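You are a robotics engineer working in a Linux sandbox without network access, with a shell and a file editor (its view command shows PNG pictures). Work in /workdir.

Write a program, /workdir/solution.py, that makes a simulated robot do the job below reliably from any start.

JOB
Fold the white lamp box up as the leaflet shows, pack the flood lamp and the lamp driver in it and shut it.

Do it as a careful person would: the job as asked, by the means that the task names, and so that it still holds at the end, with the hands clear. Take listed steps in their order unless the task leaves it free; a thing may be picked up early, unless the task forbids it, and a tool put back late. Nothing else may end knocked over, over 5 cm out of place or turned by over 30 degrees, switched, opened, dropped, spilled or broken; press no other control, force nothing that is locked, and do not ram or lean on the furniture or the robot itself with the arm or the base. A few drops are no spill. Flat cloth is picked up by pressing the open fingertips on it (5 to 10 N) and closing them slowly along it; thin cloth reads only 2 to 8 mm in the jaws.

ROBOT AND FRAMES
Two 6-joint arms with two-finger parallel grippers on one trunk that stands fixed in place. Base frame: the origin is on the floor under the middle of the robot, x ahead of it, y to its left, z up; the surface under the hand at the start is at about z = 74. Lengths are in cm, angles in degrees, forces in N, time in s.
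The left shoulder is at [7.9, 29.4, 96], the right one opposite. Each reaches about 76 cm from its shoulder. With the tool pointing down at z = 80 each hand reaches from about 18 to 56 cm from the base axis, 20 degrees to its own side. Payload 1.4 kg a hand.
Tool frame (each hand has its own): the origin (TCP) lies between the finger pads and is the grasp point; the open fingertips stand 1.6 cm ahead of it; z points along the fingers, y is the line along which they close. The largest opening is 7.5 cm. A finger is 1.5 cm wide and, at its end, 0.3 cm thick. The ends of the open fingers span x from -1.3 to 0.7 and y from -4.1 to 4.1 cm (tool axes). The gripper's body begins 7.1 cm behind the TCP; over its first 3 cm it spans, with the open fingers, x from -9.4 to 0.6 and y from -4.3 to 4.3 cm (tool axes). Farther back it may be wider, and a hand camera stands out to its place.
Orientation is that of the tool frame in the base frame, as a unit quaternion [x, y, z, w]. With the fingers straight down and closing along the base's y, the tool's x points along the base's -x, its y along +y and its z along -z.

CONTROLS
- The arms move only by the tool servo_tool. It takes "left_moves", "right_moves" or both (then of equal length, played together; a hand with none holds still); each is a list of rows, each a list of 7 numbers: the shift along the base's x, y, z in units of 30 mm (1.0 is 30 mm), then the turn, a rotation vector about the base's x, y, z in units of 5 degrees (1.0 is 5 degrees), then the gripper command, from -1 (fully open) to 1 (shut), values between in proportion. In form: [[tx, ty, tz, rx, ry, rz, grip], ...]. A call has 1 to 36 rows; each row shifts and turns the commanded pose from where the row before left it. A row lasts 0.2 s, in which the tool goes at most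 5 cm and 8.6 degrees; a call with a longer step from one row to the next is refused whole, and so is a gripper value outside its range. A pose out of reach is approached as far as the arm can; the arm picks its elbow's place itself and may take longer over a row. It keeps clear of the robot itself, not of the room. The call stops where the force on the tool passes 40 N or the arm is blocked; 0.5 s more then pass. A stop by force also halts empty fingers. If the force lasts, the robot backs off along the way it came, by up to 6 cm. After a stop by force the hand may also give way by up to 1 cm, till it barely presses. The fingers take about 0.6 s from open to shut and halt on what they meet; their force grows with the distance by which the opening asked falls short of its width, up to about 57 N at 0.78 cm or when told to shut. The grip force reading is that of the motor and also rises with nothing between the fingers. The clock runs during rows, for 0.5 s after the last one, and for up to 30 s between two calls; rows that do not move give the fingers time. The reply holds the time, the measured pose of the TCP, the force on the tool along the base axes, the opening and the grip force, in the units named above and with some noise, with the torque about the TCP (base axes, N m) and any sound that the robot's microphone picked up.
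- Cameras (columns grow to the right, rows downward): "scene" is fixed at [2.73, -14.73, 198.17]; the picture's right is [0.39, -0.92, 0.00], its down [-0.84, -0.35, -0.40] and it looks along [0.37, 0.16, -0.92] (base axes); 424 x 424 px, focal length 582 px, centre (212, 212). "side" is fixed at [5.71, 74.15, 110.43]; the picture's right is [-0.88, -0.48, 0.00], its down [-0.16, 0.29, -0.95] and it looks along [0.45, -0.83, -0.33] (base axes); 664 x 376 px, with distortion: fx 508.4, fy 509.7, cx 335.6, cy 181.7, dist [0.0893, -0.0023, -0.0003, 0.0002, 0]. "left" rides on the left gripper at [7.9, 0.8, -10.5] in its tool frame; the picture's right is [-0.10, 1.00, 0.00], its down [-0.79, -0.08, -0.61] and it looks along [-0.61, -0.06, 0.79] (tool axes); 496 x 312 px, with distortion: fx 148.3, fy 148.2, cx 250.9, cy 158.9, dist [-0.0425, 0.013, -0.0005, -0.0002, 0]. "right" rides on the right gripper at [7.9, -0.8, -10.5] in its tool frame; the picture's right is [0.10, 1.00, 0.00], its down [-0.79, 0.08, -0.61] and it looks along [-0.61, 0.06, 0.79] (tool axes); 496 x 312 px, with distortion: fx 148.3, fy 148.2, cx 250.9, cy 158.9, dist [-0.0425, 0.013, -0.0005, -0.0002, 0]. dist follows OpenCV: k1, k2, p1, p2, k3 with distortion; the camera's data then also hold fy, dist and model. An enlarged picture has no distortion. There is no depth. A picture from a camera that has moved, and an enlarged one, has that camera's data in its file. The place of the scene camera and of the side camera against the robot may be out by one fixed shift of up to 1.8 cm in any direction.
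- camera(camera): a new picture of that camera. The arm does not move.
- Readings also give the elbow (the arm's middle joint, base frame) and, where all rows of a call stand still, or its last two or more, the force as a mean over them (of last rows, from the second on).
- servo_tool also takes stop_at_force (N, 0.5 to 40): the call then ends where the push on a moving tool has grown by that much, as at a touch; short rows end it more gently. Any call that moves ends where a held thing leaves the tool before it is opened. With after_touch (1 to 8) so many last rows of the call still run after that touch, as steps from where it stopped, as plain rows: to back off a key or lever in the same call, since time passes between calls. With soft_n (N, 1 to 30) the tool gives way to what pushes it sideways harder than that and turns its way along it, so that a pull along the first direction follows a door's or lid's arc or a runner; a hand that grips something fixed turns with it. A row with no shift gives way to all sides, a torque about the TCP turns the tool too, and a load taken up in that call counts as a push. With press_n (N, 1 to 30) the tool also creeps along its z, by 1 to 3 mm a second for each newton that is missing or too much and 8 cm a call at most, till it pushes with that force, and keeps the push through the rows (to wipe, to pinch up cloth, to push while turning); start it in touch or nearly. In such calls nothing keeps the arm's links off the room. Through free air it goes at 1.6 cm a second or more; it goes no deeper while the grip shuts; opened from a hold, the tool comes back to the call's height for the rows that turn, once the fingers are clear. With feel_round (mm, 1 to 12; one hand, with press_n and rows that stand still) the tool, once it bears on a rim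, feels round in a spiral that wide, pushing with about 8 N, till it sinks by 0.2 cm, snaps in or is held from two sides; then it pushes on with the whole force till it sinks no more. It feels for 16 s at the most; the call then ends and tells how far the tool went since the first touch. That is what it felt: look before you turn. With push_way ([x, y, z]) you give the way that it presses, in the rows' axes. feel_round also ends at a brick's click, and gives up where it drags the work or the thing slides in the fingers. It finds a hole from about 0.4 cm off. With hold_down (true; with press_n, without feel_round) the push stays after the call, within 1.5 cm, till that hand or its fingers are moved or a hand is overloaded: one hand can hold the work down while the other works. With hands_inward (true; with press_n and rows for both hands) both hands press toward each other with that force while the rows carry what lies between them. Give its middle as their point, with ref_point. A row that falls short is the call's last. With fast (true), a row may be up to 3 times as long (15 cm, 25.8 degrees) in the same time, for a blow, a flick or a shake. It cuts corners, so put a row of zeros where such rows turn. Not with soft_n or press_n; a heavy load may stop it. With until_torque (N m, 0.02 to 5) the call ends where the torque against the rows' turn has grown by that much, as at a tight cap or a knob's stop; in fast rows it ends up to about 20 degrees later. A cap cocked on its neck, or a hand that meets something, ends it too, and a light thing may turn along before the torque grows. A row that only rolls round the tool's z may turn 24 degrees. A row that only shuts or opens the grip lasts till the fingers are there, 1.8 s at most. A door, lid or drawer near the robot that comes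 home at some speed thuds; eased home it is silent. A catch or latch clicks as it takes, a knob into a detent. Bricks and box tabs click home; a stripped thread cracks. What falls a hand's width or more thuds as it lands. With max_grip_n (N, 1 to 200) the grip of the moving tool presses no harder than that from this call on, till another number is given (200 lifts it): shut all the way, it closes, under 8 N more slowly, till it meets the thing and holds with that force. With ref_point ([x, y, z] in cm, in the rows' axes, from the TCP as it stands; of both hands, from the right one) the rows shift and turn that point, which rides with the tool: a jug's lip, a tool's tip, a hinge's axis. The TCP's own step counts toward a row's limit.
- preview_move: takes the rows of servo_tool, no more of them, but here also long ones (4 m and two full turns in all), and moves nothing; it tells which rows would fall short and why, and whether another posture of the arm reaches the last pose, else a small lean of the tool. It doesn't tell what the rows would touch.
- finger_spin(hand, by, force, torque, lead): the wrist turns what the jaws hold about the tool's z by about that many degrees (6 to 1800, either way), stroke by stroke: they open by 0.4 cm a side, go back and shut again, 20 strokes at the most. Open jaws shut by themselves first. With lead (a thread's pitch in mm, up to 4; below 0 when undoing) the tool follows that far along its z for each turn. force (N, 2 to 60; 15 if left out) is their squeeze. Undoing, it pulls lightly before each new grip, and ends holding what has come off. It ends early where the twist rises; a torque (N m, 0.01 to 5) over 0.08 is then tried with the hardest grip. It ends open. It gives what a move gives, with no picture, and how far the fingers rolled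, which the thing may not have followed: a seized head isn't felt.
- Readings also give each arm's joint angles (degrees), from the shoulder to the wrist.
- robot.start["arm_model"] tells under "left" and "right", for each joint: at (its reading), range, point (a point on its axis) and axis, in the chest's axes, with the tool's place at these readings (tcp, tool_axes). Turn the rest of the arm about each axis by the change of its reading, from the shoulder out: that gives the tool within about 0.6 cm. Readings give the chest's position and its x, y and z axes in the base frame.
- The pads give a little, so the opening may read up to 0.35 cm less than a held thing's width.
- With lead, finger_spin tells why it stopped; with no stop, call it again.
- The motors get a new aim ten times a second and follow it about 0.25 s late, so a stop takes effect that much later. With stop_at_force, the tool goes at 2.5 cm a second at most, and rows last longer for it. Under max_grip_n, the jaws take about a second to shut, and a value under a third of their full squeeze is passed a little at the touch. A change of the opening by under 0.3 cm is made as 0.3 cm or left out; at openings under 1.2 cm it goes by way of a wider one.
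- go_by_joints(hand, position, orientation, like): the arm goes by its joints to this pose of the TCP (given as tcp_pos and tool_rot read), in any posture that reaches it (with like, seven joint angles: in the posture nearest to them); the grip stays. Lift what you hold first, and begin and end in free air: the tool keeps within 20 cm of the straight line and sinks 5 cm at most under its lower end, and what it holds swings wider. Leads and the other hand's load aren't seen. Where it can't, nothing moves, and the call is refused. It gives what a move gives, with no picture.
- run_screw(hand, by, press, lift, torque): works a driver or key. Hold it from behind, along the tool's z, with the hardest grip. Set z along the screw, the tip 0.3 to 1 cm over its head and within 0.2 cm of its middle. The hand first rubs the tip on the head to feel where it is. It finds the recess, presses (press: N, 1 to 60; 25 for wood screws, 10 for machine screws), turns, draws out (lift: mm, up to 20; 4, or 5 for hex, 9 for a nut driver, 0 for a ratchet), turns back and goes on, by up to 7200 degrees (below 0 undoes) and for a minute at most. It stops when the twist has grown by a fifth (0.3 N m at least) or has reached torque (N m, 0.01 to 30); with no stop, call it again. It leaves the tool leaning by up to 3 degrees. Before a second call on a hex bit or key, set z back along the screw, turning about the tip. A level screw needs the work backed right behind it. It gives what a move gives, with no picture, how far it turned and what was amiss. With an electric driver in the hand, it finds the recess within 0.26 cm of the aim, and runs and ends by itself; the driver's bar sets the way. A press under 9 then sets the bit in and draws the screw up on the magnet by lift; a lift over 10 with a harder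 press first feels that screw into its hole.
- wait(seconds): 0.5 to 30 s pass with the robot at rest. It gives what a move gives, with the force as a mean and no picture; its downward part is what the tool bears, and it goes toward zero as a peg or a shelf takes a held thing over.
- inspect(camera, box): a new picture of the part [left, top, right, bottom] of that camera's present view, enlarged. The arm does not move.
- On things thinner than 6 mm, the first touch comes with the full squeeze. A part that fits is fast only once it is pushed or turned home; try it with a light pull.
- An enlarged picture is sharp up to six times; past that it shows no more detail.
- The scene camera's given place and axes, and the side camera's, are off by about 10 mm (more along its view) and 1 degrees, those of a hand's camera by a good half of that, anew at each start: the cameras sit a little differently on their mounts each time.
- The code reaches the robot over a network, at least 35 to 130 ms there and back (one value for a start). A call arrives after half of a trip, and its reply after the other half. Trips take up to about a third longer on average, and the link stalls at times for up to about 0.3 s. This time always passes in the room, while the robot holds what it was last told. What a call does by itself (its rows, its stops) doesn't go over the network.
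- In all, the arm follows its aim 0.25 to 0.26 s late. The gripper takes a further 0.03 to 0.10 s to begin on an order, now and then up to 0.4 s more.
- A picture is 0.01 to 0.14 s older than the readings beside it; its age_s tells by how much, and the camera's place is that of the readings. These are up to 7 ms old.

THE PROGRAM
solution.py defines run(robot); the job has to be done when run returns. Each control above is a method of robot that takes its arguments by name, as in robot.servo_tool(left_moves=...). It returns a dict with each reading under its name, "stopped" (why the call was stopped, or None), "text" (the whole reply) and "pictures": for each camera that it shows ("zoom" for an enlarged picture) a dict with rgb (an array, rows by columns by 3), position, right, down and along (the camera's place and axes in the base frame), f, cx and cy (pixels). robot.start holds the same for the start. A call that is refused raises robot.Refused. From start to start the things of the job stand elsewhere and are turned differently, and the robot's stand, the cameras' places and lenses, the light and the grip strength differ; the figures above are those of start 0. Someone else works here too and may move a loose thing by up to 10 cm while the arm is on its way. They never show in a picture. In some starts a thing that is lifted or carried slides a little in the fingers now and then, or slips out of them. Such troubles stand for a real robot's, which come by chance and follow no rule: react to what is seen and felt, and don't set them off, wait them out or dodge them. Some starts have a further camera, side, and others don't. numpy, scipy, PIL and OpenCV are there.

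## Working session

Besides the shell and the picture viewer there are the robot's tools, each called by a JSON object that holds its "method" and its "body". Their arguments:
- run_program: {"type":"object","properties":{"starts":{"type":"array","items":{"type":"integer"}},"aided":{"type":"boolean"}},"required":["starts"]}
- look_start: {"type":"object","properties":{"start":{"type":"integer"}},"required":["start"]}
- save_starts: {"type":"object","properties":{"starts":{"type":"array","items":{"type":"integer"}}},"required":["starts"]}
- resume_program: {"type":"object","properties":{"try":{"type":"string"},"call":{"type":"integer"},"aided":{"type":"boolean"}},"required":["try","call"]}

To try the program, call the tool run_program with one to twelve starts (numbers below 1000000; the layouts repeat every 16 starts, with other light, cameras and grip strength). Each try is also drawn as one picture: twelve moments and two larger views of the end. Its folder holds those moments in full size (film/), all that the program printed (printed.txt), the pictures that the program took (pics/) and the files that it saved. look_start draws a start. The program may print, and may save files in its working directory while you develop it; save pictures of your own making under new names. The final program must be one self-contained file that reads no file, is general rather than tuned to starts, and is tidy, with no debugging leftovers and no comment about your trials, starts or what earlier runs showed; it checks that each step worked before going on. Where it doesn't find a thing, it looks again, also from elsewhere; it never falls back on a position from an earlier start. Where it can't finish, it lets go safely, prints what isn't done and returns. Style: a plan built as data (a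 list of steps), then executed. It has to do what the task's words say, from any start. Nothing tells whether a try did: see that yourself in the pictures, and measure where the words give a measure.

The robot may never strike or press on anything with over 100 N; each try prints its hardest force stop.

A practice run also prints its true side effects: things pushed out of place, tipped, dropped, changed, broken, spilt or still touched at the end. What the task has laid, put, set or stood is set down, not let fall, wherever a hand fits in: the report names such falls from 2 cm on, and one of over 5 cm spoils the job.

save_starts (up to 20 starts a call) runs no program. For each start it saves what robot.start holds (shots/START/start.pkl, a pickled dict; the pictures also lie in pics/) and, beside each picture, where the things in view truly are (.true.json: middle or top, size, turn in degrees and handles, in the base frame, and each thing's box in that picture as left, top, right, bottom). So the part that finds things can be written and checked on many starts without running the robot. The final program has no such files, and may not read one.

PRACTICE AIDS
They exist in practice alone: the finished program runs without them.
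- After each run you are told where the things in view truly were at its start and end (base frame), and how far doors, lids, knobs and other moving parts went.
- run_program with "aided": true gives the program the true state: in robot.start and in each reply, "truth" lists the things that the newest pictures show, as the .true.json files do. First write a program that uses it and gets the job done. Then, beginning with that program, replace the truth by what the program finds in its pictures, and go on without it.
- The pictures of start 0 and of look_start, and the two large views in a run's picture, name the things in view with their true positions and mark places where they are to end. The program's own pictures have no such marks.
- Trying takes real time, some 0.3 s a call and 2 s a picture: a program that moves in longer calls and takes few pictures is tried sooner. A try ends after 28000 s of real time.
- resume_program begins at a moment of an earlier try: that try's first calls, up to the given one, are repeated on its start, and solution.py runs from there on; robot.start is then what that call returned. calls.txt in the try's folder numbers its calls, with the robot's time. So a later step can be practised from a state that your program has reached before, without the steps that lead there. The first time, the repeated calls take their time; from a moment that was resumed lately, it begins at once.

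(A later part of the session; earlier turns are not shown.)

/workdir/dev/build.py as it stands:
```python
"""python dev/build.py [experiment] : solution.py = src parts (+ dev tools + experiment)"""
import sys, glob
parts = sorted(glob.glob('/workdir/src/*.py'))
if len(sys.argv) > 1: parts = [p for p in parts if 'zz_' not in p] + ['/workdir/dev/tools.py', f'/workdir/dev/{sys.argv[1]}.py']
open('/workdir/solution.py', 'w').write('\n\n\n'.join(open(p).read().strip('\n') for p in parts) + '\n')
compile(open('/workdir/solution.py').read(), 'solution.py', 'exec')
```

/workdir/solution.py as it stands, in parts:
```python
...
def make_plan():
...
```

```bash
cd /workdir; cat src/f_job.py src/f_kblank.py src/f_litems.py
```

```text
class Table:
    """What the pictures have shown of the table: where it is bare, and where its near edge and its ends are."""

    def __init__(self, views, blank):
        self.grid = table_grid(1.0)
        bare = np.zeros(self.grid.shape[:2], bool)
        for view in views:
            bare |= view.read(view.card(), view.project(self.grid)) < -0.9
        bare = cv2.medianBlur(np.uint8(bare), 3)
        self.edge = float(np.percentile(np.argmax(bare[:, 26:106], axis=0), 30))
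        self.bare = cv2.morphologyEx(bare | self.covered([blank], 1.0), cv2.MORPH_CLOSE, np.ones((11, 11)))
        self.bare[self.grid[..., 0] < self.edge] = 0
        self.room = cv2.distanceTransform(self.bare, cv2.DIST_L2, 5)
        self.ends = self.grid[0, np.flatnonzero(self.bare[38:56].mean(axis=0) > 0.5)[[0, -1]], 1]
        ahead = self.bare | (self.grid[..., 0] < self.edge + 20) | (np.abs(self.grid[..., 1]) > 40)
        self.room_ahead = cv2.distanceTransform(np.uint8(ahead), cv2.DIST_L2, 5)

    def cells(self, points):
        return (np.asarray(points)[..., 1::-1] - self.grid[0, 0, 1::-1]).astype(np.float32)

    def covered(self, frames, margin):
        """The cells that the flat blank covers, or nearly, in any of these places."""
        outside = np.ones(self.grid.shape[:2], np.uint8)
        for frame in frames:
            for panel in PANELS.values():
                cv2.fillPoly(outside, [np.int32(self.cells(frame.to_base(np.c_[panel[3], np.zeros(len(panel[3]))])).round())], 0)
        return np.uint8(cv2.distanceTransform(outside, cv2.DIST_L2, 5) <= margin)

    def read(self, image, points):
        return View.read(image, self.cells(np.reshape(points, (-1, 3))) + 0.5).min()

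    def clearance(self, frame):
        return self.read(self.room_ahead, frame.to_base(OUTLINE))

    def has_room(self, pose):
        """Whether the fingertips are over bare table, and the hand clear of what stands behind."""
        return self.read(self.room, pose.tip) > 2.5 and self.read(self.room_ahead, pose.tip + pose.axes @ vec(-9.8, 0, -5.9)) > 1

    def clears(self, pose):
        """Whether the whole hand stays between the table's ends, where there may be a wall, and before what stands behind."""
        hand = (np.vstack(hand_parts(pose.gap, True)) - TIP) @ pose.axes.T + pose.tip
        return self.ends[0] + 0.5 < hand[:, 1].min() and hand[:, 1].max() < self.ends[1] - 0.5 and self.read(self.room_ahead, hand) > 0.5

    def backed_off(self, frame, clearance):
        """The frame, drawn toward the robot till the flat blank is that far from whatever stands behind it."""
        for back in np.arange(0, 20, 0.25):
            drawn = Frame(frame.x - back, frame.y, frame.yaw)
            if self.clearance(drawn) >= clearance:
                return drawn
        return frame

    def route(self, start, goal):
        """Places of the blank on its way to the goal."""
        first, last, spin = start.to_base(MIDDLE), goal.to_base(MIDDLE), wrap(goal.yaw - start.yaw)
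        count = int(max(abs(spin) / 5, np.linalg.norm(last - first) / 2)) + 1
        route = [start]
        for k in range(1, count + 1):
            yaw = start.yaw + spin * k / count
            frame = Frame(*(first + (last - first) * k / count - turn(z=yaw) @ MIDDLE)[:2], yaw)
            route.append(self.backed_off(frame, min(2.5, self.clearance(start) + 0.5 * k)))
        return route


BASE = Frame()
STAND_BY, FAR_ASIDE = (32, 24, 16, 0, 0, 0), (34, 34, 16, 0, 0, 0)
LOOKOUTS = ((32, 17, 20, 0, -5, 5), (42, 33, 15, 0, -22, 0), (29, 30, 15, 0, 12, 0), (36, 13, 21, 0, -25, 10), (37, 30, 12, 75, 5, 0))


class Hold(NamedTuple):
    """A hand that steadies the box: its way there and back, and where the box stood."""
    side: int
    way_in: list
    way_out: list
    box: Frame


class Job:
    """The robot, and what it knows of the box and the things."""

    def __init__(self, robot):
        self.robot, self.arms = robot, Arms(robot)
        self.eyes = Eyes(robot, self.arms)
        self.box, self.angles, self.usual, self.views = None, dict.fromkeys(CREASES, 0.0), (), []
        self.table, self.goal, self.hold = None, None, None
        self.items, self.packed, self.locked = {}, set(), set()

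    def go(self, ways, frame=None, **pace):
        """Moves the hands through poses, given as such or as the arguments of Frame.pose."""
        frame = frame or self.box
        return self.arms.move({side: [pose if isinstance(pose, Pose) else frame.pose(side, *pose) for pose in way]
                               for side, way in ways.items()}, **pace)

    def look_from(self, pose, frame=BASE):
        self.go({side: [(*pose, WIDEST)] for side in NAME}, frame, step=4.5)
        return [self.eyes.look(side) for side in NAME]

    def stand_by(self, side):
        """A pose up and out of the way."""
        return BASE.pose(side, *STAND_BY, self.arms[side].aim.gap)

    def touch_down(self, poses):
        """The fingertips feel for the table at these poses."""
        self.go({side: [pose, pose._replace(push=vec(0, 0, -12))] for side, pose in poses.items()}, step=0.45)
        self.eyes.felt(poses)

    def see(self, usual=(), from_here=True):
        """Finds the box and the angles of its creases anew. usual: the angles that the last action usually leaves."""
        self.usual, angles = usual, {**self.angles, **dict(usual)}
        fast = [name for name in CREASES for side in self.locked
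                if name in ('front', 'back') or name.startswith(NAME[side]) and 'wing' not in name]
        movable = [name for name in CREASES if name not in fast and 'top' not in name]
        loose = [name for name in movable if name in usual or name in ('front', 'back') and angles[name] > 30]
        states = [vec(self.box.x, self.box.y, self.box.yaw, *(known[name] for name in CREASES)) for known in [angles] + [self.angles] * bool(usual)]
        spread = vec(0.6, 0.6, 2, *(0.3 if name in fast else 2 if 'top' in name else 10 if name in usual else 4 for name in CREASES))
        for lookout in [None] * from_here + [STAND_BY, LOOKOUTS[0]]:
            if lookout:
                self.let_go()
            self.views = self.look_from(lookout) if lookout else [self.eyes.look(side) for side in NAME]
            fit = Fit(self.views, self.table, states[0], spread)
            fit.settle([fit.search(state) for state in states] if lookout else states, movable if lookout else loose)
            if fit.agrees():
                self.box, self.angles = Frame(*fit.state[:3]), dict(zip(CREASES, fit.state[3:]))
                return
        raise Trouble('the box is not to be made out')

    def holds(self, side, way_in):
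        """Whether this hand has this hold, and the box has not slid away under it."""
        tip = self.arms[side].aim.tip
        return bool(self.hold) and self.hold[:2] == (side, way_in) \
            and np.linalg.norm(self.box.from_base(tip) - self.hold.box.from_base(tip)) < 1.8

    def steady(self, side, way_in, grip, other, way_out=None, turned=0):
        """One hand takes hold of the box, unless it has that hold already, while the other goes to its own start.

        The poses are given in the box frame, turned by this angle.
        """
        for _ in range(3):
            if self.holds(side, way_in):
                return
            self.let_go()
            frame = self.box.moved(0, 0, turned)
            self.go({side: way_in[:-1], -side: [other]}, frame)
            self.go({side: way_in[-1:]}, frame, step=2)
            self.go({side: grip}, frame, step=0.45, max_grip_n=20)
            self.hold = Hold(side, way_in, [frame.pose(side, *pose) for pose in way_out or way_in[::-1]], self.box)
            self.see()
        if not self.holds(side, way_in):
            raise Trouble('the box gets away from the hand that is to steady it')

    def let_go(self):
        """The hand that steadies the box leaves it."""
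        if self.hold:
            hold, self.hold = self.hold, None
            self.go({hold.side: hold.way_out}, step=3, max_grip_n=200)
NOOKS = [(vec(x, side * y, 0), vec(cos(opening), side * sin(opening), 0)) for side in NAME
         for x, y, opening in ((5.65, 13.45, 45), (-5.65, 13.45, 135), (11.65, 10, 84), (21.65, 7.8, 50))] + [(vec(-10.7, 0, 0), vec(-1, 0, 0))]
STROKE_POSTURES = [(yaw, ahead, -3) for ahead in (0, -15, 15, -30) for yaw in (0, -30, 30)]


def over_blank(blank):
    x, y, _ = blank.to_base(MIDDLE)
    return Frame(np.clip(x, 30, 40), np.clip(y, -9, 9))


def survey(job):
    """Finds the flat blank, calibrates both arms on it from several postures, and maps the table."""
    views, blank = [], None
    for number, pose in enumerate(LOOKOUTS):
        if number < 2 or not blank:
            views += job.look_from(pose)
            blank = blank or job.eyes.find_blank(views[-2:])
    if not blank:
        return
    close = [view for pose in ((2, 16, 14, 0, -32, 5), (0, 13, 13, 20, -12, 35), (-1, 13, 13, -50, 0, 22))
             for view in job.look_from(pose, over_blank(blank))]
    job.box = job.eyes.find_blank(close, blank) or blank
    for view in views:
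        job.eyes.place(view)
    job.table = Table(views + close, job.box)
    note_items(job, views + close)
    side = LEFT if wrap(job.box.yaw) > 0 else RIGHT
    job.goal = job.table.backed_off(Frame(max(34, job.table.edge + 12), -4 * side, 88 * side), 2.5)


def plan_stroke(job, route):
    """Two opposite nooks in the flat blank's outline by which the hands can take it farthest along the route."""
    def reach(side, frames, half, posture):
        poses = (frame.pose(side, 0, half + 0.5, 0, *posture) for frame in frames)
        return next((k for k, (frame, pose) in enumerate(zip(frames, poses))
                     if abs(wrap(frame.yaw)) > 68 or not (job.table.has_room(pose) and job.arms[side].allows(pose))), len(frames))
    plans = []
    for (left, left_opening), (right, right_opening) in permutations(NOOKS, 2):
        half = np.linalg.norm(left - right) / 2
        line = (left - right) / (2 * half)
        if half < 11 or min(line @ left_opening, -line @ right_opening) < cos(40):
            continue
        yaw = np.degrees(np.arctan2(-line[0], line[1]))
        frames = [frame.moved(*(left + right)[:2] / 2, yaw) for frame in route]
        postures = {side: max(STROKE_POSTURES, key=lambda posture: reach(side, frames, half, posture)) for side in NAME}
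        openings = {LEFT: route[0].axes @ left_opening, RIGHT: route[0].axes @ right_opening}
        plans.append((frames[:min(reach(side, frames, half, postures[side]) for side in NAME)], half, postures, openings))
    return max(plans, key=lambda plan: (len(plan[0]), -max((abs(wrap(frame.yaw)) for frame in plan[0]), default=0)))


def stroke(job, frames, half, postures, openings):
    """Two fingertips slide on the table with the blank between them."""
    def pose(side, frame, squeeze, press, away=0.0, z=0.0):
        seated = frame.pose(side, 0, half, z, *postures[side], 0, (0, -squeeze, -press))
        return seated._replace(tip=seated.tip + away * openings[side])
    job.go({side: [pose(side, frames[0], 0, 0, 2, z) for z in (7, 1)] for side in NAME})
    job.touch_down({side: pose(side, frames[0], 0, 0, 2) for side in NAME})
    job.go({side: [pose(side, frames[0], *stage) for stage in ((0, 0, 2, 0.7), (0, 0, 2), (0, 6, 2), (5, 6, 0))] for side in NAME}, step=0.45)
    ways = {}
    for side in NAME:
        way = [pose(side, frame, 4, 6) for frame in frames]
        pulls = np.gradient([pose.tip for pose in way], axis=0)
        pulls *= 3 / np.maximum(np.linalg.norm(pulls, axis=1, keepdims=True), 0.3)
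        ways[side] = [pose._replace(push=pose.push + pull) for pose, pull in zip(way, pulls)] + [way[-1]]
    job.go(ways, step=1.0)
    now = {side: arm.pose()._replace(gap=0.0) for side, arm in job.arms.items()}
    line = (now[LEFT].tip - now[RIGHT].tip) / (2 * half)
    job.go({side: [pose._replace(tip=pose.tip + side * away * line + vec(0, 0, up)) for away, up in ((0.5, 0), (1.5, 0.8), (2, 8))]
            for side, pose in now.items()}, step=1.5)


def place_blank(job):
    """Takes the flat blank toward its place, crosswise before the robot."""
    route = job.table.route(job.box, job.goal)
    frames, *grip = plan_stroke(job, route)
    if len(frames) < 2:
        raise Trouble('the hands cannot reach the flat blank')
    stroke(job, frames, *grip)
    guess = route[len(frames) - 1]
    for pose, frame in [((1, 13, 12, 0, -8, 15), over_blank(guess))] + [(pose, BASE) for pose in LOOKOUTS]:
        blank = job.eyes.find_blank(job.look_from(pose, frame), guess)
        if blank:
            job.box = blank
            return
    raise Trouble('the flat blank is not to be seen')


def blank_placed(job):
    return abs(wrap(job.goal.yaw - job.box.yaw)) < 8 and abs(job.goal.x - job.box.x) < 2.5 and abs(job.goal.y - job.box.y) < 3.5
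PACKING_LEAN = -35
PICKING_LEANS = [(ahead, out) for out in (0, -12, 12, -22, 22) for ahead in (-25, -10, 5, -40, 22, 35)]
PACKED_AT = {LAMP: (0.2, 2.3), DRIVER: (0.2, -3.6)}


def note_items(job, views):
    """Keeps the clearest sighting of the lamp and of the driver."""
    for view in views:
        for name, item in find_items(view).items():
            if name not in job.items or item.misfit < job.items[name].misfit:
                job.items[name] = item


def locate(job, name):
    """The item as last seen, or else as seen from one lookout after another."""
    for pose in LOOKOUTS:
        if name not in job.items:
            job.go({side: [job.stand_by(side)] for side in NAME})
            note_items(job, job.look_from(pose))
    return job.items.get(name)


def opening_for(item):
    return min(item.size[1] + 2.5, WIDEST)


def ways_round(item, heading):
    """Frames on the item in which the jaws close across a width that fits, those nearest to this heading first."""
    frames = [item.frame.moved(0, 0, yaw) for yaw in (0, 90, 180, 270) if item.size[1 - yaw // 90 % 2] < 6]
    return sorted(frames, key=lambda frame: abs(wrap(frame.yaw - heading)))


def can_take(job, side, item, frame, lean, slack=0.0):
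    """Whether the hand can come down on the item in this way, even if that lies a little elsewhere."""
    frames = (Frame(frame.x + slack * ahead, frame.y, frame.yaw + slack * yaw) for ahead, yaw in ((-1, -5), (-1, 5), (1, 0)))
    poses = [frame.pose(side, 0, 0, z, 0, *lean, opening_for(item)) for frame in frames for z in (9, 6, 3, 0)]
    return all(job.arms[side].allows(pose) and job.table.clears(pose) for pose in poses) and job.arms.reaches(side, [job.stand_by(side)] + poses)


def grasp(job, item, leans, slacks=(1, 0.3, 0)):
    """The handiest way to take the item: the hand, a frame on the item and the hand's lean."""
    side = LEFT if item.frame.y > 0 else RIGHT
    return next(((side, frame, lean) for slack in slacks for lean in leans for frame in ways_round(item, -25 * side)
                 if can_take(job, side, item, frame, lean, slack)), None)


def look_closely(job, side, name):
    view, expected = job.eyes.look(side), job.items.pop(name)
    rough = find_items(view).get(name)
    left, top = np.clip(view.project((rough or expected).frame.to_base([0, 0, 1])) - [80, 50], 0, [336, 212]).astype(int).tolist()
    item = find_items(job.eyes.look(side, [left, top, left + 160, top + 100])).get(name) or rough
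    if item:
        job.items[name] = item
    return item


def pick(job, name, leans):
    """Takes the item off the table. Returns the hand, its lean ahead and the item, or None if it has not got it.

    Close to the robot, whose trunk may hide a part of the item from above, the sighting from farther off has to do.
    """
    seen = locate(job, name)
    planned = seen and grasp(job, seen, leans)
    if not planned:
        job.items.pop(name, None)
        return None
    side, hover, lean = planned
    posture = (0, *lean)
    job.go({side: [job.stand_by(side), (0, 0, 9, *posture, WIDEST)], -side: [job.stand_by(-side)]}, hover, step=4.5)
    item = look_closely(job, side, name) or seen.frame.x < 23 and seen
    frame = item and ways_round(item, hover.yaw)[0]
    if not item or np.linalg.norm(frame.origin - hover.origin) > 3 or not can_take(job, side, item, frame, lean):
        return None
    opening = opening_for(item)
    low = 0.9 + abs(sin(lean[1]))
    if job.go({side: [(0, 0, z, *posture, opening) for z in (7, 4)]}, frame):
        job.go({side: [(0, 0, low, *posture, opening)]}, frame, step=1.0)
        job.go({side: [(0, 0, low, *posture)] * 7 + [(0, 0, 2.7, *posture)]}, frame, step=1.0, carrying=True, max_grip_n=40)
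        if holds(job, side, name):
            job.items.pop(name, None)
            return side, lean[0], item
    drop_hold(job, side)
    return None


def holds(job, side, name):
    return any(-0.7 < job.arms[side].gap - width < 0.4 for width in SIZE[name][:2])


def drop_hold(job, side):
    """The hand opens and rises from where it is."""
    here = job.arms[side].aim._replace(gap=WIDEST, push=np.zeros(3))
    job.go({side: [here] * 4 + [here._replace(tip=vec(*here.tip[:2], max(here.tip[2], TABLE + 10)))]}, max_grip_n=200)


def set_down(job, side, name, way, frame, z, lean):
    """Carries the item along the way and sets it down at the frame. Returns whether the hand kept hold of it till then."""
    for poses, step in ((way, 2.5), ([(0, 0, z + 2, 0, lean)], 1.5), ([(0, 0, z, 0, lean)] * 2, 0.5)):
        job.go({side: poses}, frame, step=step, carrying=True)
        if not holds(job, side, name):
            drop_hold(job, side)
            return False
    opening = job.arms[side].gap + 1
    job.go({side: [(0, 0, z, 0, lean, 0, opening)] * 4 + [(-0.3, 0, z + 3, 0, lean, 0, opening)]}, frame, step=1.0, max_grip_n=200)
    job.go({side: [(-2, 0, 10, 0, lean, 0, opening)]}, frame)
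    return True


def busy_cells(job):
    """Where on the table the blank and the hands will pass."""
    grid = job.table.grid
    busy = np.uint8(np.hypot(grid[..., 0] - 38, grid[..., 1]) < 30)
    return busy if job.locked else busy | job.table.covered(job.table.route(job.box, job.goal), 6.5)


def handy(job, name):
    return name in job.items and bool(grasp(job, job.items[name], [(PACKING_LEAN, 0)], [1]))


def parked(job, name):
    """Whether the item is handy and, while the box is still to be folded, out of the way."""
    return handy(job, name) and bool(job.locked or not job.table.read(np.float32(busy_cells(job)), job.items[name].frame.origin))


def park(job, name):
    """Sets the item aside, where it is out of the way and handy."""
    job.let_go()
    held = locate(job, name) and not parked(job, name) and pick(job, name, PICKING_LEANS)
    if not held:
        return
    (side, lean, item), grid = held, job.table.grid
    free = (busy_cells(job) == 0) & (job.table.room > 6) & (grid[..., 0] > 35) & (grid[..., 0] < 54)
    for other in job.items.values():
        free &= np.linalg.norm(grid - other.frame.origin, axis=2) > 11
    best = Frame(41, 33 * side)
    spots = (Frame(x, y) for x, y, _ in sorted(grid[free], key=lambda point: np.linalg.norm(point - best.origin)))
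    spot = next((spot for spot in spots if all(job.arms[side].allows(spot.pose(side, x, 0, z, 0, lean)) for x, z in ((0, 0), (-2, 10)))), best)
    if set_down(job, side, name, [(0, 0, 2.7, 0, lean)], spot, 0.8, lean):
        job.items[name] = item._replace(frame=spot)


def contents(job):
    """How many square cm of the box's mouth show something dark to the two hands, from their stand-by poses."""
    job.let_go()
    job.go({side: [job.stand_by(side)] for side in NAME})
    job.see()
    mouth = job.box.to_base(corners(np.arange(-4.6, 4.7, 0.2), np.arange(-7.6, 7.7, 0.2), [HEIGHT]))
    shades = [view.read(view.light / np.percentile(view.light, 97) + 1 - view.clear, view.project(mouth)) for view in job.views]
    return 0.04 * np.count_nonzero(np.less(shades, 0.3))


def pack(job, name):
    before = contents(job)
    held = pick(job, name, [(PACKING_LEAN, 0)])
    if not held:
        return
    side, lean, _ = held
    spot, lifted = job.box.moved(*PACKED_AT[name]), job.arms[side].aim
    way = [lifted._replace(tip=lifted.tip + vec(0, 0, 3)), (-1, 16, 8.7, 0, lean), (-0.5, 0, 8.7, 0, lean)]
    placed = set_down(job, side, name, way, spot, 1.1, lean)
    if contents(job) > before + 1.5 or placed:
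        job.packed.add(name)
```

```bash
cd /workdir; cat src/g_fold.py src/h_shut.py
```

```text
FINGER_HALF = 0.3


def between(first, last, spacing=15):
    return np.linspace(first, last, int(abs(last - first) / spacing) + 2)


def outside(angle, radius):
    """Where a fingertip touches the outside of a panel folded by this angle: across from its crease, and above."""
    return radius * cos(angle) + FINGER_HALF * sin(angle), radius * sin(angle) - FINGER_HALF * cos(angle)


def pin(job, side, way_in, other, turned=0):
    """A fingertip keeps the floor pressed on the table."""
    x, y, _, *posture = way_in[-1]
    job.steady(side, way_in, [(x, y, CARD, *posture, 0, (0, 0, -force)) for force in (0, 15)], other, turned=turned)


def flick(job, side, frame, x, edge, radius, ahead=0):
    """A fingertip pushes against a flat panel's cut edge and carries it up by friction."""
    def pose(y, z, push=0, press=0):
        return x, y, z, 0, np.interp(z, (2, 4.5), (0, ahead)), np.interp(z, (3, 5), (-5, 5)), 0, (0, -push, -press)
    y = edge + FINGER_HALF
    job.go({side: [pose(y + 1, 2), pose(y + 1, 1)]}, frame)
    job.touch_down({side: frame.pose(side, *pose(y + 1, 0))})
    job.go({side: [pose(y + 1, 0.7), pose(y + 1, 0), pose(y + 1, 0, 0, 5), pose(y, 0, 10, 5)]}, frame, step=0.45)
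    z = frame.from_base(job.arms[side].pose().tip)[2]
    way = [pose(y, z, 10, press) for press in (3.5, 2, 0.5, -1)]
    way += [pose(y + radius * (cos(angle) - 1), z + radius * sin(angle), push) for angle, push in ((10, 10), (20, 10), (30, 10), (45, 9), (62, 5))]
    job.go({side: way + [pose(y - 0.85 * radius, 0.8 * radius, 1)]}, frame, step=2)
    job.go({side: [pose(y - 0.5 * radius, 0.95 * radius), (x, y + 2, 5, 0, ahead / 2, 30)]}, frame)


def hoist(job, side, frame, x, ahead, crease, edge, angle):
    """Pinches the raised end of a row of panels, swings the row up about its first crease, drawn taut, and lets it back."""
    def pose(at, pull, gap=0.0, beyond=0.0):
        radius = edge - crease - 1.8 + beyond
        return (x, crease + radius * cos(at), radius * sin(at), 0, ahead * min(at / 50, 1), np.interp(at, (10, 100), (45, 0)), gap,
                (0, pull * cos(at), pull * sin(at)))
    job.go({side: [(x, edge + 0.6, 5.1, 0, 0, 45, 4), (x, edge - 2.2, 2.3, 0, 0, 45, 4)]}, frame, step=2)
    job.go({side: [(x, edge - 2.2, 2.3, 0, 0, 45, gap) for gap in (3, 2, 1, 0, 0, 0)]}, frame, max_grip_n=200)
    job.go({side: [pose(at, 5) for at in between(20, angle, 10)] + [pose(angle, 5)] + [pose(at, 3) for at in between(angle, 55, 20)]}, frame, step=2.5)
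    job.go({side: [pose(55, 0, 0, -1)] * 2 + [pose(55, 0, 3, -1)] * 3 + [pose(55, 0, 3, 4)]}, frame)


def crosswise(job):
    """The side on which the lid lies, and a frame with the left hand's +y or the right hand's -y toward its end of the blank."""
    side = LEFT if wrap(job.box.yaw) > 0 else RIGHT
    return side, job.box.moved(0, 0, -90 * side)


def wall_arc(x, first, last, force, leans):
    """A fingertip on the outside of the front or back wall takes it from one angle to another."""
    way = []
    for angle in between(first, last):
        across, z = outside(angle, 4.2)
        slant = np.interp(angle, (0, 90, 120), (150, 60, 30))
        way.append((x, HALF_WIDTH + across, z, 0, 0, np.interp(angle, (40, 90, 130), leans), 0, (0, -force * sin(slant), -force * cos(slant))))
    return way


def pin_for_back(job):
    side = crosswise(job)[0]
    pin(job, -side, [(0, 8, 9, 0, 0, 25), (0, -1.5, 7, 0, 0, 32), (0, -1.5, 1, 0, 0, 32)], (0, 29, 9), -90 * side)


def flick_tuck(job):
    pin_for_back(job)
    flick(job, *crosswise(job), 0, 26.95, 5.6)
    job.see({'tuck': 36})


def lift_back(job):
    pin_for_back(job)
    hoist(job, *crosswise(job), 0, -20, HALF_WIDTH, 26.85, 106)
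    job.see({'back': 43, 'tuck': 8})


def pin_for_front(job):
    side = crosswise(job)[0]
    way_in = [(0, 20, 23, 0, -15, 40), (0, 8, 22, 0, -20, 30), (0, 3, 13, 0, -10, 20), (0.5, 1.5, 6, 0, 0, 20), (0.5, 1.5, 1, 0, 0, 20)]
    pin(job, side, way_in, (2.5, 15, 9), -90 * side)


def flick_front(job):
    pin_for_front(job)
    side, frame = crosswise(job)
    flick(job, -side, frame, 2.5, 11.3, HEIGHT)
    job.see({'front': 35})


def fold_front_and_back(job):
    """Each wall is taken far beyond upright; lying on the floor, it serves to hold the box while the other is folded."""
    pin_for_front(job)
    lid_side, frame = crosswise(job)
    side = -lid_side
    leans = (50, 35, 45)
    job.go({side: [(0, 14, 4, 0, 0, 45), (0, 12.7, 0.8, 0, 0, 50)] + wall_arc(0, 13, 90, 1, leans) + wall_arc(0, 100, 145, 4, leans)}, frame, step=2)
    across, z = outside(152, 4.2)
    job.go({side: [(0, HALF_WIDTH + across, z, 0, 0, out, 0, (0, 0, -force)) for out, force in ((45, 8), (58, 14))]}, frame, step=0.6)
    job.let_go()
    job.go({lid_side: [(0, 27, 14, 0, 0, 45), (0, 23, 5, 0, 0, 55), (0, 13, 3, 0, 0, 55)]}, frame)
    leans = (55, 42, 30)
    job.go({lid_side: wall_arc(0, 40, 90, 1, leans) + wall_arc(0, 100, 138, 4, leans)}, frame, step=1.5)
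    job.go({side: [(0, HALF_WIDTH + across, z, 0, 0, 58)] + wall_arc(0, 140, 70, 0, (65, 65, 62)) + [(0, 14, 4, 0, 0, 60), (0, 22, 10, 0, 0, 30)]}, frame, step=2)
    job.go({lid_side: [(0, HALF_WIDTH + across, z, 0, 0, 30, 0, (0, -1, -force)) for force in (6, 15)]}, frame, step=0.6)
    job.arms.call('wait', seconds=10)
    job.go({lid_side: wall_arc(0, 150, 70, 0, leans) + [(0, 15, 5, 0, 0, 45), (0, 22, 12, 0, 0, 10)]}, frame, step=1.5)
    job.see({'front': 82, 'back': 88, **{name: -14 for name in CREASES if 'ear' in name}})


WORK_PLACE = Frame(40, 0, 0)


def square(job):
    x, y, _ = WORK_PLACE.from_base(job.box.origin)
    return abs(wrap(job.box.yaw)) < 7 and (-3.5 if len(job.locked) == 2 else -2) < x < 1.5 and abs(y) < 3.5


def square_box(job):
    """The hand on the lid's side takes the front wall, and brings the box to the work place with the lid away from the robot.

    The hand goes a little beyond, as the box trails it.
    """
    job.let_go()
    side, start, goal = crosswise(job)[0], job.box, WORK_PLACE
    spin, wall = wrap(start.yaw), -HALF_WIDTH - 0.2 - 2 * cos(job.angles['front'])

    def pose(box, z, gap):
        return box.pose(side, wall, 2.8, z, -90, -12 * (job.angles['tuck'] > 30), 22, gap)
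    over_lid = [(-4, 20, 25, 0, -25, 15), (-5, -2, 25, 0, -25, 0, 6)]
    way_in = over_lid if abs(spin) > 45 else [start.pose(side, -7, 16, 14, -45, -10, 22, 6)]
    way_in = way_in + [pose(start, 13, 6), pose(start, 8, 6)]
    job.go({side: way_in, -side: [BASE.pose(-side, *FAR_ASIDE)]}, Frame(start.x, start.y))
    if not job.go({side: [pose(start, 4, gap) for gap in (6, 4, 2, 1, 0, 0)]}, step=1.5, max_grip_n=200):
        job.go({side: way_in[::-1]}, Frame(start.x, start.y))
        job.go({side: [job.stand_by(side)] for side in NAME})
        job.see()
        return
    shift = goal.origin - start.origin
    shift, spin_by = shift * (1 + 0.7 / max(np.linalg.norm(shift), 1)), -spin - np.clip(0.25 * spin, -3.5, 3.5)
    route = [Frame(*(start.origin + shift * share ** 2)[:2], spin + spin_by * share) for share in np.linspace(0, 1, 10)]
    job.go({side: [pose(box, 4, 0) for box in route] + [pose(route[-1], z, gap) for z, gap in ((4, 0), (4, 2), (4, 4), (4, 4), (9, 4))]}, step=2, swing=5)
    job.go({side: [(-6, 16, 13, -30, -10, 15)], -side: [job.stand_by(-side)]}, goal)
    job.box = goal
    job.see()


EAR_POSTURES = {'back': ((25, -10, 47), (20, -12, 55), (25, -44, 40), (22, -48, 33)),
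                'front': ((66, -20, 33), (65, -12, 32), (64, -5, 31), (62, 5, 30))}
EAR_OVERFOLD = {'back': 158, 'front': 148}
WALL_SIGN = {'back': 1, 'front': -1}
BY_FRONT_WALL, CLEAR_OF_WALLS = (-2.2, 3.4, 0, -22, 17), (-0.5, 3.9, -85, -14, 26)
BESIDE_BOX = (-3, 21.5, 14, 0, -25, 20)


def pin_floor(job, side, hold):
    """Comes down between the walls, along the fingers."""
    x, y, yaw, ahead, out = hold
    way_in = [(x + back * sin(ahead), y + across * sin(out) - 0.3 * (z > 1), z, yaw, ahead, out) for z, back, across in ((13, 5, 4), (5, 2, 0), (1, 0, 0))]
    pin(job, side, [BESIDE_BOX] + way_in, BESIDE_BOX)


def fold_ear(job, side, wall):
    """A fingertip takes an ear far round its upright crease, and lets it spring back."""
    pin_floor(job, -side, BY_FRONT_WALL)
    name, sign = f'{NAME[side]} {wall} ear', WALL_SIGN[wall]

    def pose(angle, force=0.0, beyond=0.0, off=0.0):
        radius = np.interp(angle, (90, 150), (2.45, 3.2)) + beyond
        angles = {**job.angles, f'left {wall} ear': angle, wall: np.interp(angle, (90, 150), (job.angles[wall], min(job.angles[wall], 62)))}
        tip = on_panel(angles, f'left {wall} ear', (sign * (HALF_WIDTH + 1.8), EAR_HINGE + radius, -0.35 - off))
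        low = max(1.9 - tip[2], 0) * (angle < 90)
        tip += vec(sign * cos(angles[wall]) / sin(angles[wall]), 0, 1) * low
        posture = [np.interp(angle, (0, 45, 90, 150), values) for values in zip(*EAR_POSTURES[wall])]
        return (*tip, *posture, 0, (-sign * force * cos(angle), -force * sin(angle), 0))
    start = min(job.angles[name], 90)
    entry = pose(start, 0, 4.5, 1.5)
    job.go({side: [(entry[0], max(entry[1], 16), 8, entry[3], min(entry[4], -3), entry[5]), entry, pose(start, off=1.2)]})
    last = EAR_OVERFOLD[wall]
    job.go({side: [pose(angle, np.interp(angle, (0, 150), (1, 2.5))) for angle in between(start, last)] + [pose(last, 2.5)] * 14}, step=1.2)
    job.go({side: [pose(angle) for angle in between(last - 8, 70, 20)] + [(pose(70)[0], 15, 6, *pose(70)[3:])]}, step=2)
    job.see({name: 90})


def right_front(job, side):
    """Pushes the front wall upright, from outside, near its end."""
    pin_floor(job, -side, CLEAR_OF_WALLS)
    posture = (66, -25, 40)

    def pose(angle, y, force=0.0):
        across, z = outside(angle, 3.6)
        return -HALF_WIDTH - across - 0.3, y, z, *posture, 0, (force, 0, 0)
    start = job.angles['front'] - 22
    job.go({side: [(-9, 20, 10, *posture), pose(start, 13), pose(start, 6.8)]})
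    job.go({side: [pose(angle, 6.8, 1.5) for angle in between(start, 95)] + [pose(95, 6.8, 1.5)] * 3}, step=1)
    job.go({side: [pose(60, 6.8), pose(60, 13), (-7, 20, 12, 30, -25, 30)]}, step=2.5)
    job.see({'front': 89})


def right_back(job, side):
    """Pushes the back wall upright, from outside, reaching in under the lid's wing."""
    pin_floor(job, -side, CLEAR_OF_WALLS)

    def pose(angle, y, force=0.0):
        across, z = outside(angle, 3.6)
        return HALF_WIDTH + across + 0.3, y, z + (y - 7) * 0.3, 0, -8, 67, 0, (-force, 0, 0)
    start = job.angles['back'] - 22
    job.go({side: [(3, 21, 11, 0, -15, 45), pose(start, 16), pose(start, 12), pose(start, 7)]})
    job.go({side: [pose(angle, 7, 1.5) for angle in between(start, 104)] + [pose(104, 7, 1.5)] * 8}, step=1)
    job.go({side: [pose(66, 7), pose(66, 12), pose(66, 16), (3, 22, 10, 0, -10, 40)]}, step=2.5)
    job.see({'back': 91})


def jaws(job, side, stages, lean):
    """Poses of a hand that closes across a side wall. A stage: the upper fingertip's y and z, opening, outward lean and push."""
    def pose(y, z, gap, out, push=0, press=0):
        place = job.box.pose(side, -1.7, y + gap / 2 * cos(out), z - gap / 2 * sin(out), gap=gap, push=(0, -push, -press))
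        return place._replace(axes=job.box.axes @ turn(-side * out) @ turn(y=-lean) @ DOWN)
    return {side: [pose(*stage) for stage in stages]}


def lean_for(job, side, hardest):
    """How far the hand leans away from the lid: as far as the robot's trunk allows in the hardest stage."""
    return next((lean for lean in (26, 23, 20, 17) if job.arms[side].allows(jaws(job, side, [hardest], lean)[side][0])), 14)


def side_angles(side, **angles):
    return {f'{NAME[side]} {part}': angle for part, angle in angles.items()}


def flick_side(job, side):
    """Lifts the inner wall's end off the table."""
    pin_floor(job, -side, CLEAR_OF_WALLS)
    flick(job, side, job.box, -2.5, 21.3, 6, -20)
    job.see(side_angles(side, inner=32))


def lift_side(job, side):
    pin_floor(job, -side, CLEAR_OF_WALLS)
    hoist(job, side, job.box, -2, -24, HALF_LENGTH, 21.3, 92)
    job.see(side_angles(side, outer=43, inner=16))


def iron(job, side, way_in, push, press):
    """The shut fingers, lying across the upright side wall, press its narrow top flat."""
    pressing = (6.6, 6.1, 0, 65, push, press)
    lean = lean_for(job, side, pressing)
    for stages, step in way_in + [([(6.6, 6.4, 0, 65, push / 3, 3), pressing], 0.5)]:
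        job.go(jaws(job, side, stages, lean), step=step)
    job.arms.call('wait', seconds=4)
    job.go(jaws(job, side, ((6.6, 6.1, 0, 65, 1, 2), (7.6, 7.6, 0, 65), (11, 9, 0, 65)), lean), step=1.5)


def crease_top(job, side):
    """Takes the row of side panels upright by the inner wall, and creases the top."""
    pin_floor(job, -side, CLEAR_OF_WALLS)
    arc = [(HALF_LENGTH + radius * cos(angle), radius * sin(angle), 0, 65) for angle, radius in ((45, 8.1), (60, 8.2), (75, 8.3), (90, 8.5))]
    iron(job, side, [([(22, 10, 0, 45), (20, 5.5, 0, 60), (15.5, 4.3, 0, 64)], 3.5), (arc + [(6.9, 8.2, 0, 65), (6.6, 7, 0, 65)], 1.2)], 6, 21)
    job.see(side_angles(side, outer=49, top=52, inner=40))


def note_lock(job, side):
    if job.arms.clicks:
        job.locked.add(side)
        job.angles.update({name: 90.0 for name in ('front', 'back', f'{NAME[side]} front ear', f'{NAME[side]} back ear')})
    job.see(side_angles(side, outer=90, top=90, inner=90))


def roll_side(job, side):
    """The lower fingertip backs the outer wall while the upper one rolls the inner wall down over the ears.

    The fingers then pinch the rolled wall and push it down till its tab clicks into the floor's slot.
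    """
    pin_floor(job, -side, CLEAR_OF_WALLS)
    job.arms.clicks = 0
    lean = lean_for(job, side, (8.35, 3, 0, 0, 0, 26))
    way = partial(jaws, job, side, lean=lean)
    job.go(way(((12, 9.5, 6, 62), (9, 8.4, 6, 62), (6.2, 7.4, 5.6, 60))), step=1.5, max_grip_n=200)
    job.go(way(((4.9, 7.4, 5.7, 47), (4.9, 6.5, 5, 42), (5, 5.3, 4.3, 34), (5.3, 4.2, 3.6, 22), (5.8, 3.3, 2.9, 12),
                (6.4, 2.8, 2.3, 4), (7.2, 2.8, 1.5, 0))), step=0.6, swing=4)
    job.go(way([(8, 3, 0.7, 0)] * 3))
    job.go(way([(8.35, 3, 0, 0)] * 4), max_grip_n=15)
    for force in (16, 21, 26):
        if not job.arms.clicks:
            job.go(way([(8.35, 3, 0, 0, 0, force)] * 2), step=0.4)
    job.arms.call('wait', seconds=2)
    job.go(way([(8.35, 2.6, 0, 0, 0, 8), (6.85, 2.6, 3, 0, 0, 3), (6.85, 2.6, 3, 0), (6.85, 2.8, 3, 0)]), step=1.5, max_grip_n=200)
    job.go({side: [(-4.5, 8.35, 9, 0, -lean, 0, 3), BESIDE_BOX]}, step=2)
    note_lock(job, side)


def press_home(job, side):
    """Presses on the top of a wall that is rolled but has not clicked."""
    pin_floor(job, -side, CLEAR_OF_WALLS)
    job.arms.clicks = 0
    for force in (21, 28, 34):
        if not job.arms.clicks:
            iron(job, side, [([(12, 10, 0, 65), (6.6, 8, 0, 65)], 2)], 1, force)
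    job.go({side: [BESIDE_BOX]})
    note_lock(job, side)
LID_X, LID_HINGE = HALF_WIDTH, HEIGHT + 0.1
BESIDE_LID = (2, 21, 15, -80, 0, 55)
WING_OVERFOLD, TUCK_OVERFOLD = 165, 125
SHUT_Y = -1


def across_lid(stages):
    """Poses of a hand that reaches in from the side and closes across the upright lid.

    A stage: how far the front and the rear pad are before the lid, the fingertips' y and z, and their push toward the middle.
    """
    def pose(front, rear, y, z, push=0):
        return LID_X - (front + rear) / 2, y, z, -90, 0, 75, front - rear, (0, -push, 0)
    return [pose(*stage) for stage in stages]


def hold_lid(job, side):
    """Pinches the lid across its flat wing."""
    job.steady(side, [BESIDE_LID] + across_lid([(2, -2, 16, 12), (2, -2, 6.2, 10)]), across_lid([(0, 0, 6.2, 10)] * 5), BESIDE_LID,
               across_lid([(1.5, -1.5, 6.2, 10)] * 3 + [(1.5, -1.5, 15.5, 11)]) + [BESIDE_LID])


def hold_front(job, side):
    """Pinches the front wall."""
    def pose(z, gap):
        return -HALF_WIDTH, 4 + (z - 4.5) * 0.5, z, -90, 0, 32, gap
    beside = (-5, 19, 15, -75, 0, 40, 3.5)
    job.steady(side, [beside, pose(9, 3.5), pose(4.5, 3.5)], [pose(4.5, 0)] * 5, BESIDE_LID, [pose(4.5, 3)] * 3 + [pose(10, 3), beside])


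def fold_wing(job, side):
    """The front fingertip sweeps a wing round till it nearly lies on the lid, which the rear finger backs."""
    def stage(angle, push=0):
        radius = np.interp(angle, (135, 165), (3.4, 3.0))
        front = radius * sin(angle) + np.interp(angle, (0, 90, 180), (-0.6, 0, 0.2))
        rear = min(front, np.interp(angle, (135, 160), (-1.3, -0.2)))
        return front, rear, WING_HINGE + radius * cos(angle) + np.interp(angle, (0, 90, 180), (0, 0.45, 0)), 9.8, push * (angle > 80)
    other_flat = job.angles[f'{NAME[-side]} wing'] < 15
    (hold_lid if other_flat else hold_front)(job, -side)
    job.go({side: [BESIDE_LID] + across_lid([(-2.5, -2.5, 15.5, 10.5)])}, step=2.5, max_grip_n=200)
    job.go({side: across_lid([(-2.5, -2.5, 11.2, 9.8)])}, step=1)
    job.go({side: across_lid([stage(angle, 2) for angle in between(0, WING_OVERFOLD)] + [stage(WING_OVERFOLD, 2)] * 8)}, step=0.8)
    job.go({side: across_lid([stage(angle) for angle in between(WING_OVERFOLD, 70)] + [(3.2, -1.2, 16, 12)]) + [BESIDE_LID]}, step=1.5)
    job.go({side: [BESIDE_BOX]})
    job.see({f'{NAME[side]} wing': 86})


def way_of(angle):
    """The direction of a panel that is turned this far from upright toward the front."""
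    return vec(-sin(angle), 0, cos(angle))


def on_lid(lid, y, posture, force=0.0, radius=7.5, off=0.0):
    """A fingertip on the outside of the lid."""
    normal = way_of(lid - 90)
    return (*(vec(LID_X, y, LID_HINGE) + radius * way_of(lid) + (0.45 + off) * normal), *posture, 0, -force * normal)


def on_tuck(lid, tuck, y, posture, force=0.0, radius=4.0, off=0.0):
    """A fingertip on the outside of the tuck flap."""
    normal = way_of(lid + tuck - 90)
    tip = vec(LID_X, y, LID_HINGE) + LID_DEPTH * way_of(lid) + radius * way_of(lid + tuck) + (0.45 + off) * normal
    return (*tip, *posture, 0, -force * normal)


def lid_angle(job):
    return job.angles['lid'] + job.angles['back'] - 90


def fold_tuck(job):
    """A fingertip sweeps the tuck flap forward and down."""
    (hold_lid if job.angles['right wing'] < 15 else hold_front)(job, RIGHT)
    lid, start, posture = lid_angle(job), max(job.angles['tuck'] - 15, -3), (0, -5, 55)
    job.go({LEFT: [(6, 18, 20, *posture), on_tuck(lid, start, 9, posture, off=2), on_tuck(lid, start, 2, posture, off=1.5)]})
    way = [on_tuck(lid, angle, 2, posture, 2) for angle in between(start, TUCK_OVERFOLD)]
    job.go({LEFT: way + way[-1:] * 3}, step=1.0)
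    job.go({LEFT: [on_tuck(lid, angle, 2, posture) for angle in between(TUCK_OVERFOLD, 50)] + [(0, 17, 22, *posture)]}, step=2)
    job.see({'tuck': 65})


def shut_lid(job):
    """The left fingertip steers the tuck flap in behind the front wall; the right one follows the lid and presses it down.

    The two stay in one line, so that they do not turn the box.
    """
    job.let_go()
    job.see()
    lid, tuck = lid_angle(job), job.angles['tuck']
    steering, pressing = (-70, -25, 35), (0, 0, 50)
    steer, follow = partial(on_tuck, y=SHUT_Y, posture=steering, radius=3.7), partial(on_lid, y=-SHUT_Y, posture=pressing)
    lids = between(np.clip(lid + 15, 18, 58), 60, 8)
    over_lid = [follow(lid, y=y, radius=radius, off=2.5) for y, radius in ((12, 12), (4, 11.5), (-SHUT_Y, 10))]
    job.go({LEFT: [(-2, 16, 22, *steering)], RIGHT: [(5, 19, 18, *pressing), *over_lid, follow(lid, off=2)]})
    job.go({LEFT: [steer(lid, tuck, off=1.5)]})
    job.go({LEFT: [steer(lid + share * 4, tuck + share * (90 - tuck), force=share) for share in (0, 0.5, 1)]
            + [steer(min(lid + 8, 58), 105, force=1.3), steer(lids[0] - 3, 116, force=1.3)]}, step=0.6)
    job.go({RIGHT: [follow(lids[0] - 8)]}, step=1.0)
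    job.go({LEFT: [steer(angle, 116, force=1.3) for angle in lids], RIGHT: [follow(angle, force=1.2) for angle in (*lids, 66, 72)]}, step=0.7)
    job.go({LEFT: [(x, SHUT_Y, z, *steering) for x, z in ((-5, 8), (-8, 9))]}, step=0.8)
    job.go({LEFT: [(-6, 18, 14, *steering)]})
    job.go({RIGHT: [follow(angle, force=force) for angle, force in ((82, 2), (90, 3), (92, 6))]}, step=0.6)
    job.arms.call('wait', seconds=4)
    job.go({RIGHT: [follow(90), follow(90, off=3), (-2, 18, 14, *pressing)]}, step=1.5)
    job.go({side: [job.stand_by(side)] for side in NAME})
    job.see({'lid': 91, 'tuck': 88})
```

```bash
cd /workdir; cat src/z_run.py src/zz_run.py
```

```text
class Step(NamedTuple):
    """What is to be done, how, and by what it is known to be done; needs: the steps whose results each try relies on."""
    title: str
    action: Callable
    done: Callable
    tries: int = 3
    needs: tuple = ()


def at_least(angle, *names):
    return lambda job: sum(job.angles[name] for name in names) >= angle


SQUARE = Step('set the box square before the robot', square_box, square)


def parking_step(name):
    return Step(f'set the {name} aside', partial(park, name=name), partial(parked, name=name), 8)


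def wall_steps():
    lay = Step('lay the flat box crosswise', place_blank, blank_placed, 10)
    end = Step('lift the end of the lid', flick_tuck, at_least(15, 'back', 'lid', 'tuck'), 6)
    back = Step('raise the back wall', lift_back, at_least(30, 'back'), 3, (end,))
    front = Step('raise the front wall', flick_front, at_least(24, 'front'), 6)
    both = Step('fold the front and back walls up', fold_front_and_back, lambda job: min(job.angles['front'], job.angles['back']) > 62, 2)
    return [lay, end, back, front, both, SQUARE]


def ear_step(side, wall):
    name = f'{NAME[side]} {wall} ear'
    return Step(f'fold the {name} in', partial(fold_ear, side=side, wall=wall), at_least(76, name), 3, (SQUARE,))


def side_steps(side):
    name = f'{NAME[side]} side wall'
    outer, top, inner = (f'{NAME[side]} {part}' for part in ('outer', 'top', 'inner'))
    front = Step('set the front wall upright', partial(right_front, side=side), at_least(85, 'front'), 3, (SQUARE,))
    back = Step('set the back wall upright', partial(right_back, side=side), at_least(85, 'back'), 3, (SQUARE,))
    end = Step(f'lift the end of the {name}', partial(flick_side, side=side), at_least(20, outer, top, inner), 6, (SQUARE,))
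    lift = Step(f'raise the {name}', partial(lift_side, side=side), at_least(30, outer), 3, (end, SQUARE))
    crease = Step(f'crease the top of the {name}', partial(crease_top, side=side), at_least(62, top, inner), 2, (SQUARE,))
    roll = Step(f'roll the {name} over the ears', partial(roll_side, side=side), at_least(250, outer, top, inner), 3, (SQUARE,))
    lock = Step(f'lock the {name}', partial(press_home, side=side), lambda job: side in job.locked, 2, (roll,))
    return [front, back, end, lift, crease, roll, lock]


def packing_step(name):
    return Step(f'pack the {name}', partial(pack, name=name), lambda job: name in job.packed, 6, (parking_step(name),))


def lid_steps():
    left, right = (Step(f'fold the {NAME[side]} wing in', partial(fold_wing, side=side), at_least(76, f'{NAME[side]} wing'), 4, (SQUARE,))
                   for side in (LEFT, RIGHT))
    tuck = Step('fold the tuck flap', fold_tuck, at_least(50, 'tuck'), 3, (SQUARE,))
    return [left, tuck, right, Step('shut the lid', shut_lid, at_least(85, 'lid'), 3, (left, tuck, right, SQUARE))]


def make_plan():
    return [Step('find the flat box', survey, lambda job: job.table is not None, 2),
            parking_step(DRIVER), parking_step(LAMP),
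            *wall_steps(),
            *(ear_step(side, wall) for side in (LEFT, RIGHT) for wall in ('back', 'front')),
            *side_steps(RIGHT), *side_steps(LEFT),
            packing_step(LAMP), packing_step(DRIVER),
            *lid_steps()]


def carry_out(job, step):
    for _ in range(step.tries):
        if step.done(job):
            return
        for earlier in step.needs:
            carry_out(job, earlier)
        step.action(job)
    if job.usual and not step.done(job):
        job.see(job.usual, from_here=False)
    if not step.done(job):
        raise Trouble(f'could not {step.title}')
def leave(job):
    """Sets down what is carried, lets go and draws both hands clear."""
    with suppress(Trouble):
        job.let_go()
    for side, arm in job.arms.items():
        with suppress(Trouble):
            if arm.gap > arm.aim.gap + 2:
                job.go({side: [arm.aim._replace(tip=vec(*arm.aim.tip[:2], TABLE + 0.8))]}, step=0.5, stop_at_force=10)
            drop_hold(job, side)
            job.go({side: [job.stand_by(side)]})


def run(robot):
    job, plan = Job(robot), make_plan()
    for number, step in enumerate(plan):
        try:
            carry_out(job, step)
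        except Trouble as trouble:
            leave(job)
            print(f'Stopped: {trouble}. Not done:', '; '.join(later.title for later in plan[number:]))
            return
    print('The box is folded up, packed and shut.')
```

```bash
cd /workdir; python dev/build.py; wc solution.py; python -m pyflakes solution.py 2>&1 | head; python -c "import solution; print(len(solution.make_plan()))"; cp -r src /tmp/src_059
```

```text
 1841 11755 92065 solution.py
python3.13: No module named pyflakes
33
```

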